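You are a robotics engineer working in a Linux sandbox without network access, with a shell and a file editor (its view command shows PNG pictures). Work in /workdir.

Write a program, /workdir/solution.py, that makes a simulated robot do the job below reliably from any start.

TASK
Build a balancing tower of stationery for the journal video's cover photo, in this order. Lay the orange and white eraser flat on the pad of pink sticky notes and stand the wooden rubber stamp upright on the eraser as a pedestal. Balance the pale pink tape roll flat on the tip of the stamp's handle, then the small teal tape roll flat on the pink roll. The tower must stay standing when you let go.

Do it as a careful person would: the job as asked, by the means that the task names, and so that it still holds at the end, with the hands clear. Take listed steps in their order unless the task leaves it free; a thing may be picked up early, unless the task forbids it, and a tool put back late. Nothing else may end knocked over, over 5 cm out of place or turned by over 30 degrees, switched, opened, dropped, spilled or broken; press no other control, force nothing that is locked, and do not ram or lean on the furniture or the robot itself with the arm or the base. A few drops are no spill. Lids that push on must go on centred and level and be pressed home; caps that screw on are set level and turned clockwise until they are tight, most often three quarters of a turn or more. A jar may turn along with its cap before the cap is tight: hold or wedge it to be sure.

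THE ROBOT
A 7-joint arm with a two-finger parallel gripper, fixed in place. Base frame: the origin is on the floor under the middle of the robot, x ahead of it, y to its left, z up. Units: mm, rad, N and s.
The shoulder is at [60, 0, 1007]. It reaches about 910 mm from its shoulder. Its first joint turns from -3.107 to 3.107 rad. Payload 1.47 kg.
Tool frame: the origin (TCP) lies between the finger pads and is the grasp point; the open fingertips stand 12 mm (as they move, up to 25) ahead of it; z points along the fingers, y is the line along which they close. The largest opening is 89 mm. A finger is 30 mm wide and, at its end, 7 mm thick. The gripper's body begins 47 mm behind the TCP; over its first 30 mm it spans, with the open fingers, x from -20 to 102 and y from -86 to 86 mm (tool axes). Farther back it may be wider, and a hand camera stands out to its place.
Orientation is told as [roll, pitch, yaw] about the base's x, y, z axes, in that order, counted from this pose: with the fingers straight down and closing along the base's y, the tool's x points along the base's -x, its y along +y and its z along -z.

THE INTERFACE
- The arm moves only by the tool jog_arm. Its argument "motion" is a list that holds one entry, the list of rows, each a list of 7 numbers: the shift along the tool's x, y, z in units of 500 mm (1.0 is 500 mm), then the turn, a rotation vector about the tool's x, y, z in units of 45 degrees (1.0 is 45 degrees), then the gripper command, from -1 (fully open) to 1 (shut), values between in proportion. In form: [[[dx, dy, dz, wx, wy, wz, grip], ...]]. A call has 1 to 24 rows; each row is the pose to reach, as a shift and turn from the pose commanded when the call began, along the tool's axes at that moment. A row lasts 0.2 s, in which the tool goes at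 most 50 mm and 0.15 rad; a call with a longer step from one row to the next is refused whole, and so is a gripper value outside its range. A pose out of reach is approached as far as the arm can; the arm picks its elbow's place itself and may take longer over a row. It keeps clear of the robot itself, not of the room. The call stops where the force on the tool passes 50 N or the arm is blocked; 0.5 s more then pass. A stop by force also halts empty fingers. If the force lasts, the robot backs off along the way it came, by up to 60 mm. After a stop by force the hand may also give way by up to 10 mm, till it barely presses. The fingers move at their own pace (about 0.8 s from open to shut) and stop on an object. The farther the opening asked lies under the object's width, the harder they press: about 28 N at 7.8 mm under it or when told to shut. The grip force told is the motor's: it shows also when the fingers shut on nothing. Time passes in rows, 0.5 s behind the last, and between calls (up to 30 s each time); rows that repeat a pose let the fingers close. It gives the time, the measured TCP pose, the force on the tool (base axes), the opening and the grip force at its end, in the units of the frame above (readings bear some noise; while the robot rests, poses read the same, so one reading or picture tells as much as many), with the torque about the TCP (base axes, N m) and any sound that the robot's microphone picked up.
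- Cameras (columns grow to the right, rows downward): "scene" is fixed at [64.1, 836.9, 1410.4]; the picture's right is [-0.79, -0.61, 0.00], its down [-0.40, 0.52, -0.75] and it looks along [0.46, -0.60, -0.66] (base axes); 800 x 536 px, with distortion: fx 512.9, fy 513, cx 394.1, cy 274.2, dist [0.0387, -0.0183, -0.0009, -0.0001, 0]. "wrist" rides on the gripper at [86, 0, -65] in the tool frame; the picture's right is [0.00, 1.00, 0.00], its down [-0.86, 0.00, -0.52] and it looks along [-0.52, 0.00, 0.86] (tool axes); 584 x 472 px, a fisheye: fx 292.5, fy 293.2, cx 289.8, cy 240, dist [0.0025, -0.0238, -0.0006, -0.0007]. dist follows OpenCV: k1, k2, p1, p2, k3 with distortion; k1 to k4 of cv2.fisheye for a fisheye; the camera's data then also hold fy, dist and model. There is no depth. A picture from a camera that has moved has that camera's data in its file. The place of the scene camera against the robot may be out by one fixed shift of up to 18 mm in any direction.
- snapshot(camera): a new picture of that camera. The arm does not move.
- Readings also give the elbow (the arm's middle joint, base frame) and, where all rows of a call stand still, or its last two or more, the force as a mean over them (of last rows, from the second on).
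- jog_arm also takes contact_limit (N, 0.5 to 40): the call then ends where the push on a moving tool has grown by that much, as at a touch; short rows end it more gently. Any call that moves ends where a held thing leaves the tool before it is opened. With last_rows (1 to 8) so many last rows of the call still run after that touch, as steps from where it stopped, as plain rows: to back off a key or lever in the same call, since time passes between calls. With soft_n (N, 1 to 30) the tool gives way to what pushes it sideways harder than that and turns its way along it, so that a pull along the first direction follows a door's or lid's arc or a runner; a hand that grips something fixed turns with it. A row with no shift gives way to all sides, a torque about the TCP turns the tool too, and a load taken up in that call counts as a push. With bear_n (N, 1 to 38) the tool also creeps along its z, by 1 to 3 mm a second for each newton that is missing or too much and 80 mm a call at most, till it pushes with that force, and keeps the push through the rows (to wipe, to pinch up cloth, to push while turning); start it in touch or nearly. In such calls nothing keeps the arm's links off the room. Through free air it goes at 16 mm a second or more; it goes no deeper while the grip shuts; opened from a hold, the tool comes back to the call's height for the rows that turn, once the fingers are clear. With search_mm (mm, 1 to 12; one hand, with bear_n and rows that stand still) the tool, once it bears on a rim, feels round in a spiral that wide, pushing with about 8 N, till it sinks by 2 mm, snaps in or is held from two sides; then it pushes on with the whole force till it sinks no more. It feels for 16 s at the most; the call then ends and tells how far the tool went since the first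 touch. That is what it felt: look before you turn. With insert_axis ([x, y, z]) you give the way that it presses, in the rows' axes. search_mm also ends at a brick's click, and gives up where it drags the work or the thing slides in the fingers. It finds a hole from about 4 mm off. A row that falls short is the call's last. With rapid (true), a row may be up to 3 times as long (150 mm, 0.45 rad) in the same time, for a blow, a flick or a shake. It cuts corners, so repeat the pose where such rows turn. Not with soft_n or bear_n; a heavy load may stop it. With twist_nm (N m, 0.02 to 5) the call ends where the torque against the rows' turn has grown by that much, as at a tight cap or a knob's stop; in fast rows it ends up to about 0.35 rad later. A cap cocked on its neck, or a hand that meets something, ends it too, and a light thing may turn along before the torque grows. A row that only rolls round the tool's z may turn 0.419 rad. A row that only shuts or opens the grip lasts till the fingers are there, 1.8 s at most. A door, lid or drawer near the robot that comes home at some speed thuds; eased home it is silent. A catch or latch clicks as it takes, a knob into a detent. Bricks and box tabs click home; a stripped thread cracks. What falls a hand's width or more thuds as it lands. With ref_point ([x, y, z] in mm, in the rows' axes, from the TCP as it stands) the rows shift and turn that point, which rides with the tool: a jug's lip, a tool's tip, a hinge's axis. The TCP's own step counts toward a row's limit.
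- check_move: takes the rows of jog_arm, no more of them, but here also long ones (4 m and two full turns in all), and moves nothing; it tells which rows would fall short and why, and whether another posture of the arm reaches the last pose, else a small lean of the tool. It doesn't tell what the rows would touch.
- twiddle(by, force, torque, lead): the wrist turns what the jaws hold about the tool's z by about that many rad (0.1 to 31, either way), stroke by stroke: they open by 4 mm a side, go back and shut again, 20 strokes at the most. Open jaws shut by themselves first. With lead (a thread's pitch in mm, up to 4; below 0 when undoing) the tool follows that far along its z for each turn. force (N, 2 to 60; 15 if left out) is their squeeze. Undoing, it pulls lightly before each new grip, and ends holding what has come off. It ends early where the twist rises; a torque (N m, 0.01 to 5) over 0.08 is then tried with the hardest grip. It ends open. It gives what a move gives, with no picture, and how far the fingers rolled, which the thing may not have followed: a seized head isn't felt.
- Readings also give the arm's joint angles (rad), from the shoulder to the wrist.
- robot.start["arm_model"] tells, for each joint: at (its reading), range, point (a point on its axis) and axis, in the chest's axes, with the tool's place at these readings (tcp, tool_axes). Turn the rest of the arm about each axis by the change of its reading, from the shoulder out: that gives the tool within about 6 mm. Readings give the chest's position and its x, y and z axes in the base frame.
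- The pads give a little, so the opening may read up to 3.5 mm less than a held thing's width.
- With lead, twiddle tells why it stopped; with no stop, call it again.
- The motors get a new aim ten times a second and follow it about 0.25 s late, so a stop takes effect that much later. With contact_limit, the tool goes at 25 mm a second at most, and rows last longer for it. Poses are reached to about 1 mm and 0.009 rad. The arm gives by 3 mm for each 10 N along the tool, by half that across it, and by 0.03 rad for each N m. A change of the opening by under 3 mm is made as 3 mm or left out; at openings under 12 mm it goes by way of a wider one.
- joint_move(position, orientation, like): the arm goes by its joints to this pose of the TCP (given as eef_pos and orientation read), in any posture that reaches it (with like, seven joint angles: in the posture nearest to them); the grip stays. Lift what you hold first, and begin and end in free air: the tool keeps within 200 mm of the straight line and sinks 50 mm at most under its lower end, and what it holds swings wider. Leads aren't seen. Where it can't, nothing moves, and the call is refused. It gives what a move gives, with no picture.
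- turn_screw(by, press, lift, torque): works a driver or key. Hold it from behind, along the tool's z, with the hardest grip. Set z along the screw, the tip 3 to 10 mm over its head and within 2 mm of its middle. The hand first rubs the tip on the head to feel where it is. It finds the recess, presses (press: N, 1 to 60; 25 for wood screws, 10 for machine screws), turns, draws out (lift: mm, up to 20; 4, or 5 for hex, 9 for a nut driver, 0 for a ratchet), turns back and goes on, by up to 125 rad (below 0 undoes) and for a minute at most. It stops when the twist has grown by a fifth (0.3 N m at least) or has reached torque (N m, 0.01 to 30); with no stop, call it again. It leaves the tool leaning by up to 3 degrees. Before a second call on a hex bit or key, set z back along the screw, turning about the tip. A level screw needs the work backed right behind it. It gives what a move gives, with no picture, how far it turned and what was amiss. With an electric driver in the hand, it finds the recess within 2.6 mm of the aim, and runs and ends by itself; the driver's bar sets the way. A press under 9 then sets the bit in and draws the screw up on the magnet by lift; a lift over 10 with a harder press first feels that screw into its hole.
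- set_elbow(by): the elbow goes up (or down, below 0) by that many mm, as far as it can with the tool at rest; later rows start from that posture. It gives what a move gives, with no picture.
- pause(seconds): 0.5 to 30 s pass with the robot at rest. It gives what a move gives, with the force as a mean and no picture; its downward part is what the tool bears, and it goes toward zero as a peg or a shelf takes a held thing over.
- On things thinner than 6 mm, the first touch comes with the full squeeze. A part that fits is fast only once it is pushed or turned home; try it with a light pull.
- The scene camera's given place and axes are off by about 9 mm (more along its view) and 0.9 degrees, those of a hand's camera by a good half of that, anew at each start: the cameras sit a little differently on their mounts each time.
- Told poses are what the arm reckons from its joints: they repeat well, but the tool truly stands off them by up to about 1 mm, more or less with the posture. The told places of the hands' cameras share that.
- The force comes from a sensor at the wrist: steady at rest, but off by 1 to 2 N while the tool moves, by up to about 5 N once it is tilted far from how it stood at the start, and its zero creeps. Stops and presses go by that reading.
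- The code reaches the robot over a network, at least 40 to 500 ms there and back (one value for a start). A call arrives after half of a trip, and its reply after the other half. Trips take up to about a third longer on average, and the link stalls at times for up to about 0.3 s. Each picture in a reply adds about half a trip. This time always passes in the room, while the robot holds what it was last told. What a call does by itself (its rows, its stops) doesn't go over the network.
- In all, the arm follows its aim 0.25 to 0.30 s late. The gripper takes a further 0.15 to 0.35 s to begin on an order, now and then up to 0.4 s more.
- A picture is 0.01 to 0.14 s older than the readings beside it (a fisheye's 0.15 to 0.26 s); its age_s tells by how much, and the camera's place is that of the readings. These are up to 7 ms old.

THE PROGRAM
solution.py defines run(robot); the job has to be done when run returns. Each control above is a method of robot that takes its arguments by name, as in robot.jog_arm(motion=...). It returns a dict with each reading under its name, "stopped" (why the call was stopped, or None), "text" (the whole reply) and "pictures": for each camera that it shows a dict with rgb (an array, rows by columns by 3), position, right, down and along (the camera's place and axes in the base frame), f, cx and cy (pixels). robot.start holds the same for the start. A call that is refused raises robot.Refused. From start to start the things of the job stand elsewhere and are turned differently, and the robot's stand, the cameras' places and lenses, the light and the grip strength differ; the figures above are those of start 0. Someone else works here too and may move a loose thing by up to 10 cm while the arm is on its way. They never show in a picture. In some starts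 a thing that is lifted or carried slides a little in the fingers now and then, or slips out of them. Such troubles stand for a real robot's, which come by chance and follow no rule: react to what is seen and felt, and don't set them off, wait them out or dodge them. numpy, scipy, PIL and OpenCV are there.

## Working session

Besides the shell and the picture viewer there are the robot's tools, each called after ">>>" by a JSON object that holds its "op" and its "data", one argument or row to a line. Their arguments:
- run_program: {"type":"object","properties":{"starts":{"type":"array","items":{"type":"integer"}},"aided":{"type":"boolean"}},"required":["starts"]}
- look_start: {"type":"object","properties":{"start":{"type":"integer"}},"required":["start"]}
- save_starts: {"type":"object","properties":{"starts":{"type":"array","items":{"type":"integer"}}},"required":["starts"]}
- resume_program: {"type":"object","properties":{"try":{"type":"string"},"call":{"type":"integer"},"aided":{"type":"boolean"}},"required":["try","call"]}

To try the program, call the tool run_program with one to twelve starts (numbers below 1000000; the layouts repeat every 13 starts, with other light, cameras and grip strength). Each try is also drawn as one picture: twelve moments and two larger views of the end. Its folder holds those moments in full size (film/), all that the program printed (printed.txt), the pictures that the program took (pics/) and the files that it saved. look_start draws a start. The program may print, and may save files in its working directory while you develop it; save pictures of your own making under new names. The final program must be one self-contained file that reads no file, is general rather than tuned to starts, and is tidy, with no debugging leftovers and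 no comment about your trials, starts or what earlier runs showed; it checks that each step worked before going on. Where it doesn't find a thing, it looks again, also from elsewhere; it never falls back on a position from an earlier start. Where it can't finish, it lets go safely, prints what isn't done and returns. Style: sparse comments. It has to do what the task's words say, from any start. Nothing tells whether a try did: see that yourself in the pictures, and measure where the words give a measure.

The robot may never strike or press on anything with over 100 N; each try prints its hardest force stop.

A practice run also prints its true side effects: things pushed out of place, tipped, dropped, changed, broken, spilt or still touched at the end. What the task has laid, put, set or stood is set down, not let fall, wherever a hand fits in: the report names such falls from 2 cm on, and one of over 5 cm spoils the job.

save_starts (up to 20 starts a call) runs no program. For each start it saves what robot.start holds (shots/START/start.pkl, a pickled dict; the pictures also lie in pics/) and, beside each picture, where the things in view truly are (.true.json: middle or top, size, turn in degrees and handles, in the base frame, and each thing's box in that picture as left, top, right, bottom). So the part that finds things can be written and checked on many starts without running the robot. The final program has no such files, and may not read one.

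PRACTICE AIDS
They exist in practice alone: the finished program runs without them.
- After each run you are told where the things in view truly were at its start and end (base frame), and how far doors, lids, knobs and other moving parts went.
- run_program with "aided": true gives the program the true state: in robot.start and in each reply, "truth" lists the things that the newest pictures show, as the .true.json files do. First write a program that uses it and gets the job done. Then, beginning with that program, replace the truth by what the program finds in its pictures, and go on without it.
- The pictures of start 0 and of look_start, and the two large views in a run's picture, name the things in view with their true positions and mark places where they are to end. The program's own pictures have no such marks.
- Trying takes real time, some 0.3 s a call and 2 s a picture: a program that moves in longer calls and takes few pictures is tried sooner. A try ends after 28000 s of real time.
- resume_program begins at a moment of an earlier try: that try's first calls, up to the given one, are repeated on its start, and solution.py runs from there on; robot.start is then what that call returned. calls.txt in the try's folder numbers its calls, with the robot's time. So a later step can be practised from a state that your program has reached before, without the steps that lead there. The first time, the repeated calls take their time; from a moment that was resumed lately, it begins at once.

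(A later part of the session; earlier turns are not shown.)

```bash
cd /workdir; cat > t.py <<'E'
import pickle,json,numpy as np
for s in range(20):
    T={}
    for c in('scene','wrist'):
        for t in json.load(open(f'shots/{s}/pics/000_{c}.true.json'))['things']:
            if 'size' not in t: print('   ',s,c,t); continue
            k=(t['name'],tuple(t['centre']))
            T.setdefault(k,[t,''])[1]+=c[0]
    print(s,' | '.join(f"{t['name'][:4]} {[int(x) for x in t['centre']]} r{np.hypot(t['centre'][0]-60,t['centre'][1]):.0f} {int(t['size'][0])} {t['yaw']:.0f} {c}" for t,c in T.values()))
E
python3 t.py; python3 - <<'E'
import pickle
for s in range(6):
    d=pickle.load(open(f'/workdir/shots/{s}/start.pkl','rb'))
    w=d['pictures']['wrist']; print(w['position']-d['eef_pos'],w['along'],w['f'],w['cx'],w['cy'],w['dist'],w['rgb'].shape, d['pictures']['scene']['f'],d['joint angles'])
E
```

```text
0 eras [660, 369, 756] r704 62 -94 sw | stic [544, 489, 755] r688 76 131 sw | rubb [749, 237, 789] r729 62 -150 sw | wash [742, 38, 757] r683 35 79 sw | wash [364, 650, 757] r718 35 79 sw
1 eras [602, 240, 756] r593 62 -77 sw | stic [403, 398, 755] r525 76 -65 sw | rubb [649, 94, 789] r596 62 -61 sw | wash [759, 135, 757] r712 35 -177 sw | wash [318, 477, 757] r542 35 -128 sw
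2 eras [611, 287, 756] r621 62 -78 sw | stic [441, 506, 755] r633 76 61 sw | rubb [476, 339, 789] r537 62 -54 sw | wash [544, 241, 757] r541 35 -56 sw | wash [263, 451, 757] r495 35 163 sw
    3 scene {'name': 'october page', 'centre': [584.0, 696.0, 757.0], 'handles': [[580.0, 594.0, 757.0]], 'moves': 'turns', 'axis': [-0.71, -0.71, 0.0], 'pivot': [534.0, 746.0, 757.0], 'now': -0.0, 'shut_open': [0.0, 178.0], 'box': [446, 187, 591, 249]}
    3 scene {'name': 'blank page', 'centre': [584.0, 696.0, 756.0], 'handles': [[580.0, 594.0, 756.0]], 'moves': 'turns', 'axis': [-0.71, -0.71, 0.0], 'pivot': [534.0, 746.0, 757.0], 'now': -0.0, 'shut_open': [0.0, 178.0], 'box': [445, 209, 589, 250]}
    3 scene {'name': 'tracker page', 'centre': [531.0, 750.0, 761.0], 'moves': 'turns', 'axis': [0.71, 0.71, 0.0], 'pivot': [534.0, 746.0, 757.0], 'now': -0.3, 'shut_open': [0.0, 124.0], 'box': [444, 182, 553, 209]}
    3 scene {'name': 'tracker page fold', 'centre': [522.0, 758.0, 764.0], 'moves': 'turns', 'axis': [0.71, 0.71, 0.0], 'pivot': [528.0, 752.0, 763.0], 'now': 0.0, 'shut_open': [0.0, 60.0], 'box': [440, 177, 551, 204]}
    3 wrist {'name': 'october page', 'centre': [584.0, 696.0, 757.0], 'handles': [[580.0, 594.0, 757.0]], 'moves': 'turns', 'axis': [-0.71, -0.71, 0.0], 'pivot': [534.0, 746.0, 757.0], 'now': -0.0, 'shut_open': [0.0, 178.0], 'box': [393, 273, 508, 374]}
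    3 wrist {'name': 'blank page', 'centre': [584.0, 696.0, 756.0], 'handles': [[580.0, 594.0, 756.0]], 'moves': 'turns', 'axis': [-0.71, -0.71, 0.0], 'pivot': [534.0, 746.0, 757.0], 'now': -0.0, 'shut_open': [0.0, 178.0]}
    3 wrist {'name': 'tracker page', 'centre': [531.0, 750.0, 761.0], 'moves': 'turns', 'axis': [0.71, 0.71, 0.0], 'pivot': [534.0, 746.0, 757.0], 'now': -0.3, 'shut_open': [0.0, 124.0], 'box': [466, 272, 512, 341]}
    3 wrist {'name': 'tracker page fold', 'centre': [522.0, 758.0, 764.0], 'moves': 'turns', 'axis': [0.71, 0.71, 0.0], 'pivot': [528.0, 752.0, 763.0], 'now': 0.0, 'shut_open': [0.0, 60.0], 'box': [473, 267, 520, 339]}
3 eras [537, 420, 756] r636 62 1 sw | stic [421, 489, 755] r608 76 -154 sw | rubb [592, 457, 789] r701 62 -52 sw | wash [769, 182, 757] r732 35 172 sw | wash [530, 508, 757] r692 35 67 sw | wash [390, 629, 757] r710 35 -45 sw | stri [454, 707, 766] r809 24 -45 sw | cora [435, 724, 766] r815 15 -45 sw | purp [627, 615, 761] r836 11 44 sw | bull [583, 696, 753] r871 140 -45 sw
4 eras [589, 146, 756] r549 62 151 sw | stic [279, 480, 755] r528 76 -167 sw | rubb [623, 267, 789] r623 62 100 sw | wash [531, 469, 757] r665 35 38 sw | wash [438, 409, 757] r557 35 117 sw
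5 eras [537, 306, 756] r567 62 -49 sw | stic [582, 444, 755] r685 76 131 sw | rubb [437, 467, 789] r600 62 -125 sw | wash [575, 240, 757] r568 35 7 sw | wash [350, 472, 757] r554 35 -117 sw | wash [445, 574, 757] r691 35 -45 sw
6 eras [576, 36, 756] r517 62 8 sw | stic [428, 337, 755] r499 76 129 sw | rubb [356, 264, 789] r397 62 22 sw | wash [638, 101, 757] r587 35 -102 sw | wash [239, 552, 757] r580 35 87 sw
7 eras [527, 14, 756] r467 62 -149 sw | stic [441, 316, 755] r495 76 62 sw | rubb [622, 52, 789] r564 62 -113 sw | wash [705, 52, 757] r647 35 -127 sw | wash [98, 405, 757] r407 35 51 sw | wash [340, 395, 757] r484 35 -45 sw | mage [534, 539, 885] r718 14 112 sw | blac [558, 529, 879] r727 13 109 sw | purp [539, 381, 755] r612 13 77 sw | purp [450, 509, 761] r641 11 44 sw | pink [523, 573, 866] r737 19 122 sw | blue [583, 538, 879] r750 13 127 sw | mage [540, 546, 827] r727 11 112 sw | grey [535, 602, 879] r767 13 -145 sw | blac [558, 538, 824] r733 10 109 sw | penc [608, 326, 754] r638 172 33 sw
8 eras [404, 419, 756] r542 62 -43 sw | stic [194, 569, 755] r585 76 47 sw | rubb [613, 381, 789] r672 62 84 sw | wash [517, 274, 757] r533 35 1 sw | wash [95, 684, 757] r685 35 111 sw | penc [749, 467, 754] r832 172 33 sw | purp [591, 651, 761] r840 11 44 sw
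9 eras [370, 388, 756] r497 62 78 sw | stic [317, 605, 755] r657 76 53 sw | rubb [426, 460, 789] r588 62 -118 sw | wash [614, 415, 757] r692 35 -64 sw | wash [404, 646, 757] r732 35 29 sw
10 eras [546, 277, 756] r559 62 22 sw | stic [319, 453, 755] r522 76 -55 sw | rubb [670, 285, 789] r673 62 162 sw | wash [787, 90, 757] r733 35 98 sw | wash [284, 591, 757] r632 35 -159 sw
    11 scene {'name': 'october page', 'centre': [548.0, 519.0, 757.0], 'handles': [[544.0, 417.0, 757.0]], 'moves': 'turns', 'axis': [-0.71, -0.71, 0.0], 'pivot': [498.0, 569.0, 757.0], 'now': -0.0, 'shut_open': [0.0, 178.0], 'box': [456, 236, 599, 326]}
    11 scene {'name': 'blank page', 'centre': [548.0, 519.0, 756.0], 'handles': [[544.0, 417.0, 756.0]], 'moves': 'turns', 'axis': [-0.71, -0.71, 0.0], 'pivot': [498.0, 569.0, 757.0], 'now': -0.0, 'shut_open': [0.0, 178.0], 'box': [457, 279, 596, 326]}
    11 wrist {'name': 'october page', 'centre': [548.0, 519.0, 757.0], 'handles': [[544.0, 417.0, 757.0]], 'moves': 'turns', 'axis': [-0.71, -0.71, 0.0], 'pivot': [498.0, 569.0, 757.0], 'now': -0.0, 'shut_open': [0.0, 178.0], 'box': [330, 156, 463, 299]}
    11 wrist {'name': 'blank page', 'centre': [548.0, 519.0, 756.0], 'handles': [[544.0, 417.0, 756.0]], 'moves': 'turns', 'axis': [-0.71, -0.71, 0.0], 'pivot': [498.0, 569.0, 757.0], 'now': -0.0, 'shut_open': [0.0, 178.0]}
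11 eras [365, 238, 756] r387 62 124 sw | stic [346, 439, 755] r524 76 -52 sw | rubb [520, 92, 789] r469 62 34 sw | wash [645, 178, 757] r611 35 130 sw | wash [143, 648, 757] r653 35 -140 sw | mage [675, 468, 885] r773 14 112 sw | stri [419, 530, 766] r640 24 -45 sw | pink [665, 502, 866] r786 19 122 sw | blac [699, 459, 879] r787 13 109 sw | cora [399, 547, 766] r644 15 -45 sw | wash [297, 509, 757] r561 35 -45 sw | purp [591, 439, 761] r689 11 44 sw | grey [676, 532, 879] r814 13 -145 sw | blue [724, 468, 879] r812 13 127 sw
12 eras [596, 244, 756] r589 62 -177 sw | stic [313, 612, 755] r662 76 6 sw | rubb [453, 246, 789] r464 62 -68 sw | wash [511, 183, 757] r487 35 69 sw | wash [474, 489, 757] r641 35 -61 sw | wash [361, 531, 757] r610 35 -45 sw
13 eras [660, 369, 756] r704 62 -94 sw | stic [544, 489, 755] r688 76 131 sw | rubb [749, 237, 789] r729 62 -150 sw | wash [742, 38, 757] r683 35 79 sw | wash [364, 650, 757] r718 35 79 sw
14 eras [602, 240, 756] r593 62 -77 sw | stic [403, 398, 755] r525 76 -65 sw | rubb [649, 94, 789] r596 62 -61 sw | wash [759, 135, 757] r712 35 -177 sw | wash [318, 477, 757] r542 35 -128 sw | wash [532, 487, 757] r678 35 -45 sw
15 eras [611, 287, 756] r621 62 -78 sw | stic [441, 506, 755] r633 76 61 sw | rubb [476, 339, 789] r537 62 -54 sw | wash [544, 241, 757] r541 35 -56 sw | wash [263, 451, 757] r495 35 163 sw | wash [325, 622, 757] r676 35 -45 sw
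16 eras [537, 420, 756] r636 62 1 sw | stic [421, 489, 755] r608 76 -154 sw | rubb [592, 457, 789] r701 62 -52 sw | wash [769, 182, 757] r732 35 172 sw | wash [530, 508, 757] r692 35 67 sw | wash [390, 629, 757] r710 35 -45 sw
17 eras [589, 147, 756] r549 62 151 sw | stic [279, 480, 755] r528 76 -167 sw | rubb [623, 267, 789] r623 62 100 sw | wash [531, 469, 757] r665 35 38 sw | wash [438, 409, 757] r557 35 117 sw
18 eras [537, 306, 756] r567 62 -49 sw | stic [582, 444, 755] r685 76 131 sw | rubb [437, 467, 789] r600 62 -125 sw | wash [575, 240, 757] r568 35 7 sw | wash [350, 472, 757] r554 35 -117 sw | wash [445, 574, 757] r691 35 -45 sw
19 eras [576, 36, 756] r517 62 8 sw | stic [428, 337, 755] r499 76 129 sw | rubb [356, 264, 789] r397 62 22 sw | wash [638, 101, 757] r587 35 -102 sw | wash [239, 552, 757] r580 35 87 sw
[-86.   -1.1  65.5] [ 0.5173 -0.0012 -0.8558] 292.5 289.8 240.0 [ 0.0025 -0.0238 -0.0006 -0.0007] (472, 584, 3) 512.9 [1.707, -0.525, -1.23, 2.11, -0.52, 1.265, -2.447]
[-87.2  -0.2  65.4] [ 0.5178 -0.0011 -0.8555] 292.5 289.8 240.0 [ 0.0025 -0.0238 -0.0006 -0.0007] (472, 584, 3) 676.3 [1.138, -0.571, -0.504, 2.196, -0.265, 1.461, -2.405]
[-86.1  -0.9  65.4] [ 0.5179  0.0018 -0.8554] 292.5 289.8 240.0 [ 0.0025 -0.0238 -0.0006 -0.0007] (472, 584, 3) 725.5 [-1.7, -0.923, 1.168, 2.189, 0.827, 1.477, 2.293]
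[-86.6  -0.9  65.7] [ 5.173e-01 -3.000e-04 -8.558e-01] 292.5 289.8 240.0 [ 0.0025 -0.0238 -0.0006 -0.0007] (472, 584, 3) 679.4 [0.99, 0.063, 0.016, 1.958, 0.0, 1.121, -2.136]
[-85.7   0.7  65.9] [ 5.197e-01  8.000e-04 -8.544e-01] 292.5 289.8 240.0 [ 0.0025 -0.0238 -0.0006 -0.0007] (472, 584, 3) 645.0 [0.653, -0.112, -0.166, 2.135, -0.024, 1.117, -2.648]
[-86.9  -0.8  65.7] [ 5.17e-01  2.00e-04 -8.56e-01] 292.5 289.8 240.0 [ 0.0025 -0.0238 -0.0006 -0.0007] (472, 584, 3) 663.0 [1.508, -0.003, 0.009, 1.948, 0.0, 1.197, -1.625]
```

```bash
cd /workdir; cat > base_aided.py <<'E'
import numpy as np, pickle
from scipy.spatial.transform import Rotation as Rot
DOWN=np.diag([-1.,1.,-1.])
def rz(a): return Rot.from_euler('z',a).as_matrix()
def wrap(a): return (a+np.pi)%(2*np.pi)-np.pi
class Arm:
    def __init__(s,robot): s.r=robot; s.last=robot.start; s.grip=-1.; s.log=[]; s.truth={}
    @property
    def p(s): return np.array(s.last['eef_pos'],float)
    @property
    def R(s): return Rot.from_euler('xyz',s.last['orientation']).as_matrix()@DOWN
    def say(s,tag):
        l=s.last; print(tag,l['clock'],l['eef_pos'],l['orientation'],'F',l['force'],'w',l['width'],l['gripper_force'],l['stopped'],'q',l['joint angles'])
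    def move(s,p=None,R=None,step=40,hold=0,**kw):
        p=s.p if p is None else np.array(p,float); R=s.R if R is None else R
        d=s.R.T@(p-s.p); w=Rot.from_matrix(s.R.T@R).as_rotvec()
        n=int(max(1,np.ceil(np.linalg.norm(d)/step),np.ceil(np.linalg.norm(w)/0.14)))
        m=min(n,24-hold)
        rows=[[*(d*k/n/500),*(w*k/n/(np.pi/4)),s.grip] for k in range(1,m+1)]
        rows+= [rows[-1]]*hold
        s.last=s.r.jog_arm(motion=[[[float(x) for x in r] for r in rows]],**kw)
        if m<n and not s.last['stopped']: s.move(p,R,step,hold,**kw)
    def fingers(s,w,n=4):
        s.grip=float(np.clip(1-2*w/89,-1,1))
        s.last=s.r.jog_arm(motion=[[[0,0,0,0,0,0,s.grip]]*n])
    def snap(s,tag,cam='wrist'):
        r=s.r.snapshot(camera=cam)
        s.log.append(dict(tag=tag,cam=cam,pic=dict(r['pictures'][cam]),truth=r.get('truth'),state={k:v for k,v in s.last.items() if k not in('pictures','truth')}))
        return r
    def save(s): pickle.dump(s.log,open('log.pkl','wb'))
def az(p): return np.arctan2(p[1],p[0]-60)
E
cat base_aided.py > solution.py; cat >> solution.py <<'E'
def run(robot):
    a=Arm(robot)
    print(robot.start['truth'])
    T=robot.start['truth']
    T=T['things'] if isinstance(T,dict) and 'things' in T else T
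    g=lambda n:[t for t in T if t['name']==n]
    er,pad,st=g('eraser')[0],g('sticky notes')[0],g('rubber stamp')[0]
    pink,teal=g('washi tape roll')[:2]
    try:
        a.snap('start')
        p=np.array([430,330,1030.])
        a.move([*a.p[:2],1030]); print(a.last.keys(), list(a.last['pictures'])); print(a.last['text'])
        a.last=robot.joint_move(position=list(p),orientation=[0,0,float(az(p)-np.pi/2)],like=[float(az(p)),0,0,1.9,0,1.2,-1.57]); a.say('jm')
        r=a.snap('s0'); print(r.keys(), r['text'])
        top=760
        c=np.array(pad['centre'][:2])
        ey=np.radians(er['yaw'])
        ey=min([ey+k*np.pi for k in range(-3,3)],key=lambda y:abs(y-az(er['centre'])+2.2))
        sy=np.radians(st['yaw'])
        sy=min([sy+k*np.pi for k in range(-3,3)],key=lambda y:abs(y-az(st['centre'])+2.2))
        py=az(c)-np.pi/2
        for name,t,y,w,gz,h in(('eraser',er,ey,22,777,12),('stamp',st,sy,28,822,78),('pink',pink,az(pink['centre'])-np.pi/2,35,777,8),('teal',teal,az(teal['centre'])-np.pi/2,35,777,15)):
            R=rz(y)@DOWN; xy=t['centre'][:2]
            a.move([*xy,930],R,hold=2); a.say(name+' over'); a.snap(name+'_hi')
            a.fingers(w+20); a.say('open')
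            a.move([*xy,gz+50],R,hold=2); a.say(name+' low'); a.snap(name+'_lo')
            a.move([*xy,gz],R,hold=1,contact_limit=5); a.say(name+' down')
            a.fingers(w-5); a.say('shut'); a.snap(name+'_grip')
            a.move([*xy,930],R); a.say('up')
            R=rz(py)@DOWN
            a.move([*c,930],R)
            z=gz+top-750
            a.move([*c,z+20],R,hold=2); a.say('hover'); a.snap(name+'_hover')
            a.move([*c,z+3],R,hold=2); a.say('near')
            for k in range(20):
                a.move([*c,z+2-k],R,hold=3); a.say(' dz')
                if k==0: f0=a.last['force'][2]
                if abs(a.last['force'][2]-f0)>1.2: break
            r=a.snap(name+'_touch')
            a.fingers(w+14); a.say('rel')
            a.move([*c,a.p[2]+50],R,step=15,hold=2); r=a.snap(name+'_done')
            print([(t['name'],t['centre'],t.get('tilt'),t.get('foot_top_z')) for t in r['truth'] if np.hypot(*(np.array(t['centre'][:2])-c))<60])
            a.move([*c,940],R)
        a.snap('end','scene')
    finally:
        a.save()
E
```

```text
(no output)
```

>>> {"op": "run_program", "data": {
  "starts": [1],
  "aided": true
}}

```text
start 1: the program ran to its end; ended at 122 s after 91 calls; force stops 2, the hardest at 82 N; side effects: eraser tipped; washi on the floor; picture: runs/002_start1/film.png
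truly, at the start (base frame, mm): eraser middle [602.0, 240.0, 756.0], turned -77.0 degrees; sticky notes middle [403.0, 398.0, 755.0], turned -65.0 degrees; rubber stamp middle [649.0, 94.0, 789.0], turned -61.0 degrees; washi tape roll middle [759.0, 135.0, 757.0], turned -177.0 degrees; washi tape roll middle [318.0, 477.0, 757.0], turned -128.0 degrees
truly, at the end (base frame, mm): eraser middle [470.0, 350.0, 761.0], turned -94.0 degrees; sticky notes middle [396.0, 390.0, 755.0], turned -65.0 degrees; rubber stamp middle [397.0, 409.0, 799.0], turned -32.0 degrees; washi tape roll middle [325.0, 427.0, 757.0], turned -132.0 degrees; washi tape roll middle [532.0, 487.0, 757.0], turned -45.0 degrees; purple pen cap middle [681.0, 523.0, 755.0], turned 77.0 degrees; purple-ink brush pen middle [591.0, 651.0, 761.0], turned 44.0 degrees; striped planet sticker middle [418.0, 742.0, 766.0], turned -45.0 degrees; pencil middle [749.0, 467.0, 754.0], turned 33.0 degrees; october page middle [548.0, 732.0, 757.0], turned to -0.0 degrees (shut 0.0, open 178.0); blank page middle [548.0, 732.0, 756.0], turned to -0.0 degrees (shut 0.0, open 178.0); bullet journal middle [548.0, 732.0, 753.0], turned -45.0 degrees; magenta gel pen middle [681.0, 687.0, 827.0], turned 112.0 degrees; black fineliner middle [700.0, 680.0, 824.0], turned 109.0 degrees; pink highlighter middle [673.0, 713.0, 818.0], turned 122.0 degrees; tracker page middle [495.0, 785.0, 761.0], turned to -0.3 degrees (shut 0.0, open 124.0)
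truly, parts that move: thermal printer design dial turns from -45 (shut) to 45 (open) degrees: -0 at the start, -0 to -0 on the way, -0 at the end; print key slides from 0 (shut) to 2 (open) mm: -0 at the start, -0 to -0 on the way, -0 at the end; thermal printer lid turns from 0 (shut) to 105 (open) degrees: -0 at the start, -0 to -0 on the way, -0 at the end; thermal printer power switch slides from 0 (shut) to 10 (open) mm: 0 at the start, 0 to 0 on the way, 0 at the end; october page turns from 0 (shut) to 178 (open) degrees: -0 at the start, -0 to -0 on the way, -0 at the end; blank page turns from 0 (shut) to 178 (open) degrees: -0 at the start, -0 to -0 on the way, -0 at the end; tracker page turns from 0 (shut) to 124 (open) degrees: -0.3 at the start, -0.3 to -0.3 on the way, -0.3 at the end; tracker page fold turns from 0 (shut) to 60 (open) degrees: 0 at the start, 0 to 0 on the way, 0 at the end
2.004, -0.141, 0.707, -1.473]
 dz 88.7 [408.6, 399.6, 800.0] [0.016, -0.002, -0.717] F [2.7, -9.5, 37.1] w 30.4 0.1 None q [0.642, 0.433, 0.223, 2.002, -0.145, 0.707, -1.47]
rel 91.6 [408.4, 400.9, 800.9] [0.014, 0.0, -0.717] F [0.0, 0.3, -0.1] w 49.6 0.0 None q [0.639, 0.431, 0.229, 1.998, -0.145, 0.712, -1.468]
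[('sticky notes', [397.0, 390.0, 755.0], 0, [750.0, 760.0]), ('rubber stamp', [393.0, 401.0, 799.0], 0, [760.0, 838.0]), ('washi tape roll', [391.0, 402.0, 838.0], 3, [830.0, 847.0])]
teal over 96.5 [317.9, 477.3, 929.8] [-0.003, 0.0, -0.496] F [-0.1, 0.2, -0.1] w 49.6 0.0 None q [0.73, 0.293, 0.386, 1.799, -0.126, 1.075, -1.484]
open 98.5 [318.2, 477.3, 929.1] [-0.003, 0.0, -0.496] F [0.0, 0.4, 0.0] w 55.6 0.1 None q [0.73, 0.295, 0.386, 1.801, -0.126, 1.073, -1.484]
teal low 100.9 [319.0, 476.7, 828.2] [-0.002, 0.0, -0.496] F [-0.2, 0.1, 0.1] w 55.6 0.0 None q [0.744, 0.436, 0.361, 1.915, -0.206, 0.829, -1.433]
teal down 103.8 [317.7, 477.3, 776.8] [-0.003, 0.0, -0.496] F [0.0, 0.0, -0.1] w 55.2 0.0 None q [0.792, 0.531, 0.302, 1.934, -0.234, 0.714, -1.412]
shut 105.9 [317.5, 477.2, 776.8] [0.005, 0.001, -0.496] F [-0.1, 0.2, -0.1] w 30.4 0.0 None q [0.791, 0.525, 0.304, 1.944, -0.234, 0.698, -1.412]
up 107.4 [317.9, 477.4, 930.4] [-0.002, -0.005, -0.496] F [-0.2, 0.1, -0.1] w 30.4 0.1 None q [0.735, 0.291, 0.384, 1.801, -0.129, 1.073, -1.482]
hover 110.1 [410.2, 407.6, 870.9] [0.028, -0.005, -0.704] F [0.5, 1.8, 0.6] w 31.9 0.1 stopped in row 5: the force on the tool passed its limit at 82 N (the readings are from after the stop); the commanded pose is now the measured one q [0.59, 0.323, 0.297, 1.937, -0.127, 0.871, -1.487]
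near 112.5 [405.8, 401.6, 801.1] [0.015, 0.003, -0.714] F [0.5, 0.2, 19.5] w 31.3 0.0 None q [0.593, 0.433, 0.279, 2.004, -0.173, 0.712, -1.45]
 dz 114.8 [405.7, 401.6, 801.4] [0.017, -0.002, -0.714] F [-2.1, -3.2, 40.8] w 27.9 8.1 None q [0.595, 0.433, 0.279, 2.004, -0.18, 0.71, -1.443]
 dz 115.8 [406.3, 402.6, 801.6] [0.016, 0.002, -0.712] F [-2.3, -1.7, 8.1] w 29.2 1.0 stopped in row 2: the force on the tool passed its limit at 56 N (the readings are from after the stop); the commanded pose is now the measured one q [0.59, 0.436, 0.284, 1.998, -0.18, 0.716, -1.445]
rel 118.6 [406.4, 402.6, 801.8] [0.017, 0.0, -0.714] F [-0.3, 0.2, 0.0] w 48.7 0.1 None q [0.59, 0.435, 0.284, 2.0, -0.182, 0.712, -1.442]
[('sticky notes', [396.0, 390.0, 755.0], 0, [750.0, 760.0]), ('rubber stamp', [397.0, 409.0, 799.0], 0, [760.0, 838.0])]
```

```bash
cd /workdir; ls runs/002_start1 runs/002_start1/pics | head -30; ls runs/002_start1/pics | wc -l; sed -n 2,75p runs/002_start1/printed.txt | cut -c1-330 | sed 's/ q \[.*//'; head -12 runs/002_start1/calls.txt | cut -c1-200; df -h /workdir | tail -1
```

```text
runs/002_start1:
calls.txt
film
film.png
log.pkl
pics
printed.txt
solution.py

runs/002_start1/pics:
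000_scene.json
000_scene.png
000_wrist.json
000_wrist.png
001_wrist.json
001_wrist.png
004_wrist.json
004_wrist.png
007_wrist.json
007_wrist.png
010_wrist.json
010_wrist.png
014_wrist.json
014_wrist.png
019_wrist.json
019_wrist.png
029_wrist.json
029_wrist.png
032_wrist.json
032_wrist.png
58
dict_keys(['stopped', 'text', 'clock', 'eef_pos', 'orientation', 'force', 'wrist_torque', 'width', 'gripper_force', 'joint angles', 'elbow', "joints allow a turn about the tool's z of", 'chest position', 'chest axes', 'truth', 'pictures']) []
clock: 1.1
eef_pos: [362.4, 149.7, 1029.5]
orientation: [0.0, 0.0, -0.002]
force: [-0.1, 0.0, -0.1]
wrist_torque: [0.0, 0.0, 0.01]
width: 88.8
gripper_force: 0.1
joint angles: [1.126, -0.574, -0.525, 2.307, -0.283, 1.354, -2.403]
elbow: [32.0, -120.9, 1277.9]
joints allow a turn about the tool's z of: [5.934, -1.745]
chest position: [-0.0, -0.2, 1007.1]
chest axes: [[1.0, 0.0, 0.0], [0.0, 1.0, 0.0], [0.0, 0.0, 1.0]]
jm 2.8 [430.0, 330.4, 1030.4] [-0.007, 0.002, -0.841] F [-0.1, 0.4, 0.2] w 88.8 0.1 None
dict_keys(['stopped', 'text', 'taken', 'truth', 'pictures']) taken
eraser over 5.2 [602.7, 239.8, 930.5] [0.009, 0.002, -1.347] F [0.0, 0.1, -0.1] w 88.8 0.0 None
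open 7.5 [602.9, 239.4, 930.3] [0.009, 0.002, -1.346] F [0.2, -0.1, 0.0] w 41.6 0.1 None
eraser low 9.1 [601.0, 239.7, 827.4] [0.0, 0.0, -1.346] F [0.1, 0.2, 0.0] w 41.6 0.1 None
eraser down 12.1 [602.0, 240.4, 776.6] [0.0, -0.002, -1.338] F [0.0, 0.2, -0.1] w 41.6 0.1 None
shut 14.1 [602.0, 240.4, 776.6] [0.0, -0.002, -1.338] F [-0.1, 0.0, -0.1] w 22.1 19.0 None
up 15.6 [602.1, 239.4, 929.4] [-0.007, 0.003, -1.347] F [-0.4, -0.2, -0.7] w 22.1 19.2 None
hover 19.3 [402.7, 398.0, 806.6] [0.003, -0.002, -0.717] F [-0.1, 0.1, -0.1] w 16.4 0.0 None
near 20.7 [403.3, 397.5, 790.4] [0.0, 0.005, -0.709] F [0.0, 0.3, 0.0] w 16.4 0.0 None
 dz 22.1 [402.5, 398.6, 789.2] [-0.005, -0.005, -0.709] F [-0.3, 0.0, -0.4] w 16.4 0.0 None
 dz 23.6 [403.4, 398.2, 788.2] [0.004, -0.002, -0.708] F [-0.2, 0.1, 0.0] w 16.4 0.0 None
 dz 25.0 [403.0, 397.3, 786.6] [0.0, 0.005, -0.717] F [0.0, 0.1, 0.0] w 16.4 0.0 None
 dz 26.4 [403.3, 398.2, 785.6] [0.004, -0.002, -0.709] F [0.1, 0.1, -0.1] w 16.4 0.0 None
 dz 27.8 [402.9, 398.2, 785.6] [-0.009, 0.002, -0.709] F [-0.1, 0.0, 0.1] w 16.4 0.0 None
 dz 29.2 [403.2, 398.6, 785.3] [0.003, -0.002, -0.717] F [-0.8, -0.7, 2.9] w 16.8 0.3 None
rel 31.2 [402.7, 397.6, 784.5] [0.001, -0.002, -0.717] F [-0.2, -0.1, 1.9] w 35.7 0.2 None
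[('sticky notes', [397.0, 390.0, 755.0], 0, [750.0, 760.0])]
stamp over 37.4 [649.9, 93.8, 928.7] [-0.002, 0.002, -1.063] F [-0.2, 0.3, 0.0] w 35.7 0.0 None
open 39.4 [649.8, 93.9, 928.6] [-0.002, 0.002, -1.063] F [-0.1, 0.2, -0.3] w 47.7 0.0 None
stamp low 40.8 [648.6, 94.5, 872.3] [-0.002, 0.002, -1.063] F [-0.1, 0.0, 0.0] w 47.7 0.0 None
stamp down 43.7 [649.1, 94.2, 821.7] [-0.002, 0.002, -1.063] F [-0.2, 0.0, -0.2] w 47.7 0.0 None
shut 45.7 [649.2, 94.2, 821.9] [-0.002, 0.001, -1.071] F [0.0, 0.2, -0.2] w 31.3 24.4 None
up 47.1 [648.0, 93.9, 929.6] [0.0, 0.002, -1.063] F [-0.2, 0.1, -0.7] w 31.3 24.5 None
hover 52.7 [402.7, 398.0, 851.6] [0.0, 0.002, -0.709] F [-0.3, 0.1, -0.5] w 31.3 24.2 None
near 54.0 [403.2, 398.4, 835.2] [0.003, 0.002, -0.717] F [-0.3, 0.2, -0.7] w 31.3 24.4 None
 dz 55.4 [402.8, 397.8, 834.3] [0.003, 0.002, -0.709] F [-0.1, 0.2, -0.6] w 31.3 24.9 None
 dz 56.9 [403.3, 398.6, 832.9] [-0.005, -0.002, -0.708] F [-0.3, 0.0, -0.3] w 31.3 24.5 None
 dz 58.3 [403.0, 397.4, 832.0] [0.004, 0.002, -0.717] F [-0.3, 0.2, 0.3] w 31.3 24.2 None
 dz 59.7 [403.2, 398.6, 831.9] [0.002, 0.002, -0.708] F [-0.2, 0.2, 2.3] w 31.3 24.6 None
rel 61.6 [402.9, 398.1, 831.0] [-0.005, -0.002, -0.708] F [-0.2, 0.2, 0.0] w 41.6 0.0 None
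[('sticky notes', [397.0, 390.0, 755.0], 0, [750.0, 760.0]), ('rubber stamp', [403.0, 398.0, 799.0], 0, [760.0, 838.0])]
pink over 67.8 [746.8, 142.3, 929.8] [0.0, 0.0, -1.363] F [-0.1, -0.1, 0.4] w 41.6 0.2 None
open 69.7 [746.7, 142.6, 930.0] [0.0, -0.002, -1.363] F [-0.1, 0.1, -0.2] w 54.8 0.0 None
pink low 71.4 [759.9, 134.9, 826.8] [0.0, 0.0, -1.37] F [-0.4, 0.2, 0.1] w 54.4 0.1 None
pink down 74.3 [758.6, 134.9, 777.0] [0.0, 0.0, -1.388] F [0.1, 0.2, -0.2] w 54.4 0.1 None
shut 76.1 [758.6, 134.8, 777.0] [0.0, 0.0, -1.388] F [0.2, -0.1, 0.0] w 34.4 19.0 None
up 78.4 [757.6, 135.1, 894.6] [0.0, -0.002, -1.379] F [-0.2, 0.1, 0.1] w 34.4 19.2 None
hover 83.4 [405.3, 401.7, 815.5] [0.014, 0.0, -0.71] F [0.1, 0.3, 13.3] w 35.9 18.9 None
near 85.9 [407.8, 398.7, 800.9] [0.012, -0.004, -0.714] F [0.0, -0.2, 1.8] w 30.4 0.1 stopped in row 3: the held thing left the tool; the commanded pose is now the measured one
 dz 87.3 [408.4, 399.2, 800.2] [0.016, 0.0, -0.717] F [0.6, -5.2, 19.0] w 30.9 1.1 None
 dz 88.7 [408.6, 399.6, 800.0] [0.016, -0.002, -0.717] F [2.7, -9.5, 37.1] w 30.4 0.1 None
rel 91.6 [408.4, 400.9, 800.9] [0.014, 0.0, -0.717] F [0.0, 0.3, -0.1] w 49.6 0.0 None
[('sticky notes', [397.0, 390.0, 755.0], 0, [750.0, 760.0]), ('rubber stamp', [393.0, 401.0, 799.0], 0, [760.0, 838.0]), ('washi tape roll', [391.0, 402.0, 838.0], 3, [830.0, 847.0])]
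teal over 96.5 [317.9, 477.3, 929.8] [-0.003, 0.0, -0.496] F [-0.1, 0.2, -0.1] w 49.6 0.0 None
open 98.5 [318.2, 477.3, 929.1] [-0.003, 0.0, -0.496] F [0.0, 0.4, 0.0] w 55.6 0.1 None
teal low 100.9 [319.0, 476.7, 828.2] [-0.002, 0.0, -0.496] F [-0.2, 0.1, 0.1] w 55.6 0.0 None
teal down 103.8 [317.7, 477.3, 776.8] [-0.003, 0.0, -0.496] F [0.0, 0.0, -0.1] w 55.2 0.0 None
shut 105.9 [317.5, 477.2, 776.8] [0.005, 0.001, -0.496] F [-0.1, 0.2, -0.1] w 30.4 0.0 None
up 107.4 [317.9, 477.4, 930.4] [-0.002, -0.005, -0.496] F [-0.2, 0.1, -0.1] w 30.4 0.1 None
hover 110.1 [410.2, 407.6, 870.9] [0.028, -0.005, -0.704] F [0.5, 1.8, 0.6] w 31.9 0.1 stopped in row 5: the force on the tool passed its limit at 82 N (the readings are from after the stop); the commanded pose is now the measured one
near 112.5 [405.8, 401.6, 801.1] [0.015, 0.003, -0.714] F [0.5, 0.2, 19.5] w 31.3 0.0 None
 dz 114.8 [405.7, 401.6, 801.4] [0.017, -0.002, -0.714] F [-2.1, -3.2, 40.8] w 27.9 8.1 None
 dz 115.8 [406.3, 402.6, 801.6] [0.016, 0.002, -0.712] F [-2.3, -1.7, 8.1] w 29.2 1.0 stopped in row 2: the force on the tool passed its limit at 56 N (the readings are from after the stop); the commanded pose is now the measured one
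rel 118.6 [406.4, 402.6, 801.8] [0.017, 0.0, -0.714] F [-0.3, 0.2, 0.0] w 48.7 0.1 None
[('sticky notes', [396.0, 390.0, 755.0], 0, [750.0, 760.0]), ('rubber stamp', [397.0, 409.0, 799.0], 0, [760.0, 838.0])]
1 0.2 s snapshot
2 1.1 s jog_arm
3 2.8 s joint_move
4 2.9 s snapshot
5 5.2 s jog_arm
6 5.2 s snapshot
7 7.5 s jog_arm
8 9.1 s jog_arm
9 9.2 s snapshot
10 12.1 s jog_arm
11 14.1 s jog_arm
12 14.2 s snapshot
/dev/vda        252G  1.5G   80G   2% /
```

View /workdir/runs/002_start1/film.png

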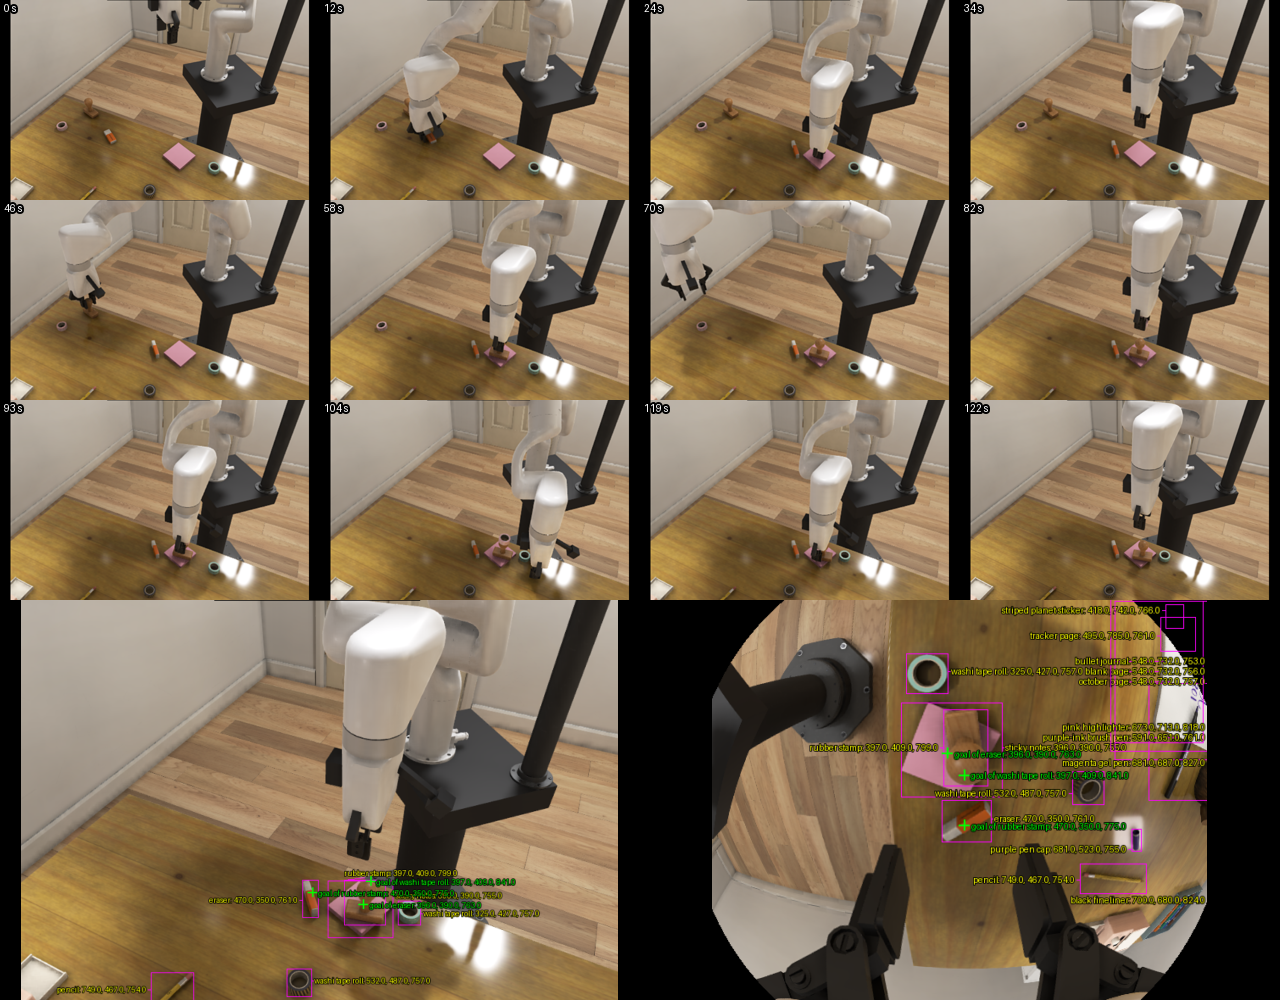

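```bash
cd /workdir; cat > sheet.py <<'E'
import pickle,sys,cv2,numpy as np
def sheet(ims,cols,out):
    h=max(i.shape[0] for i in ims); w=max(i.shape[1] for i in ims)
    S=np.zeros((h*-(-len(ims)//cols),w*cols,3),np.uint8)
    for k,i in enumerate(ims): S[k//cols*h:k//cols*h+i.shape[0],k%cols*w:k%cols*w+i.shape[1]]=i
    cv2.imwrite(out,S[...,::-1])
def lab(i,t):
    i=np.ascontiguousarray(i).copy(); cv2.putText(i,t,(4,16),0,.5,(0,255,0),1); return i
if __name__=='__main__':
    L=pickle.load(open(sys.argv[1]+'/log.pkl','rb'))
    tags=sys.argv[2:]
    sheet([lab(l['pic']['rgb'],f"{k} {l['tag']}") for k,l in enumerate(L) if l['tag'] in tags or str(k) in tags],3,'v/s.png')
E
python3 sheet.py runs/002_start1 s0 eraser_hi eraser_lo eraser_grip stamp_hi stamp_grip pink_lo pink_grip pink_done
```

```text
(no output)
```

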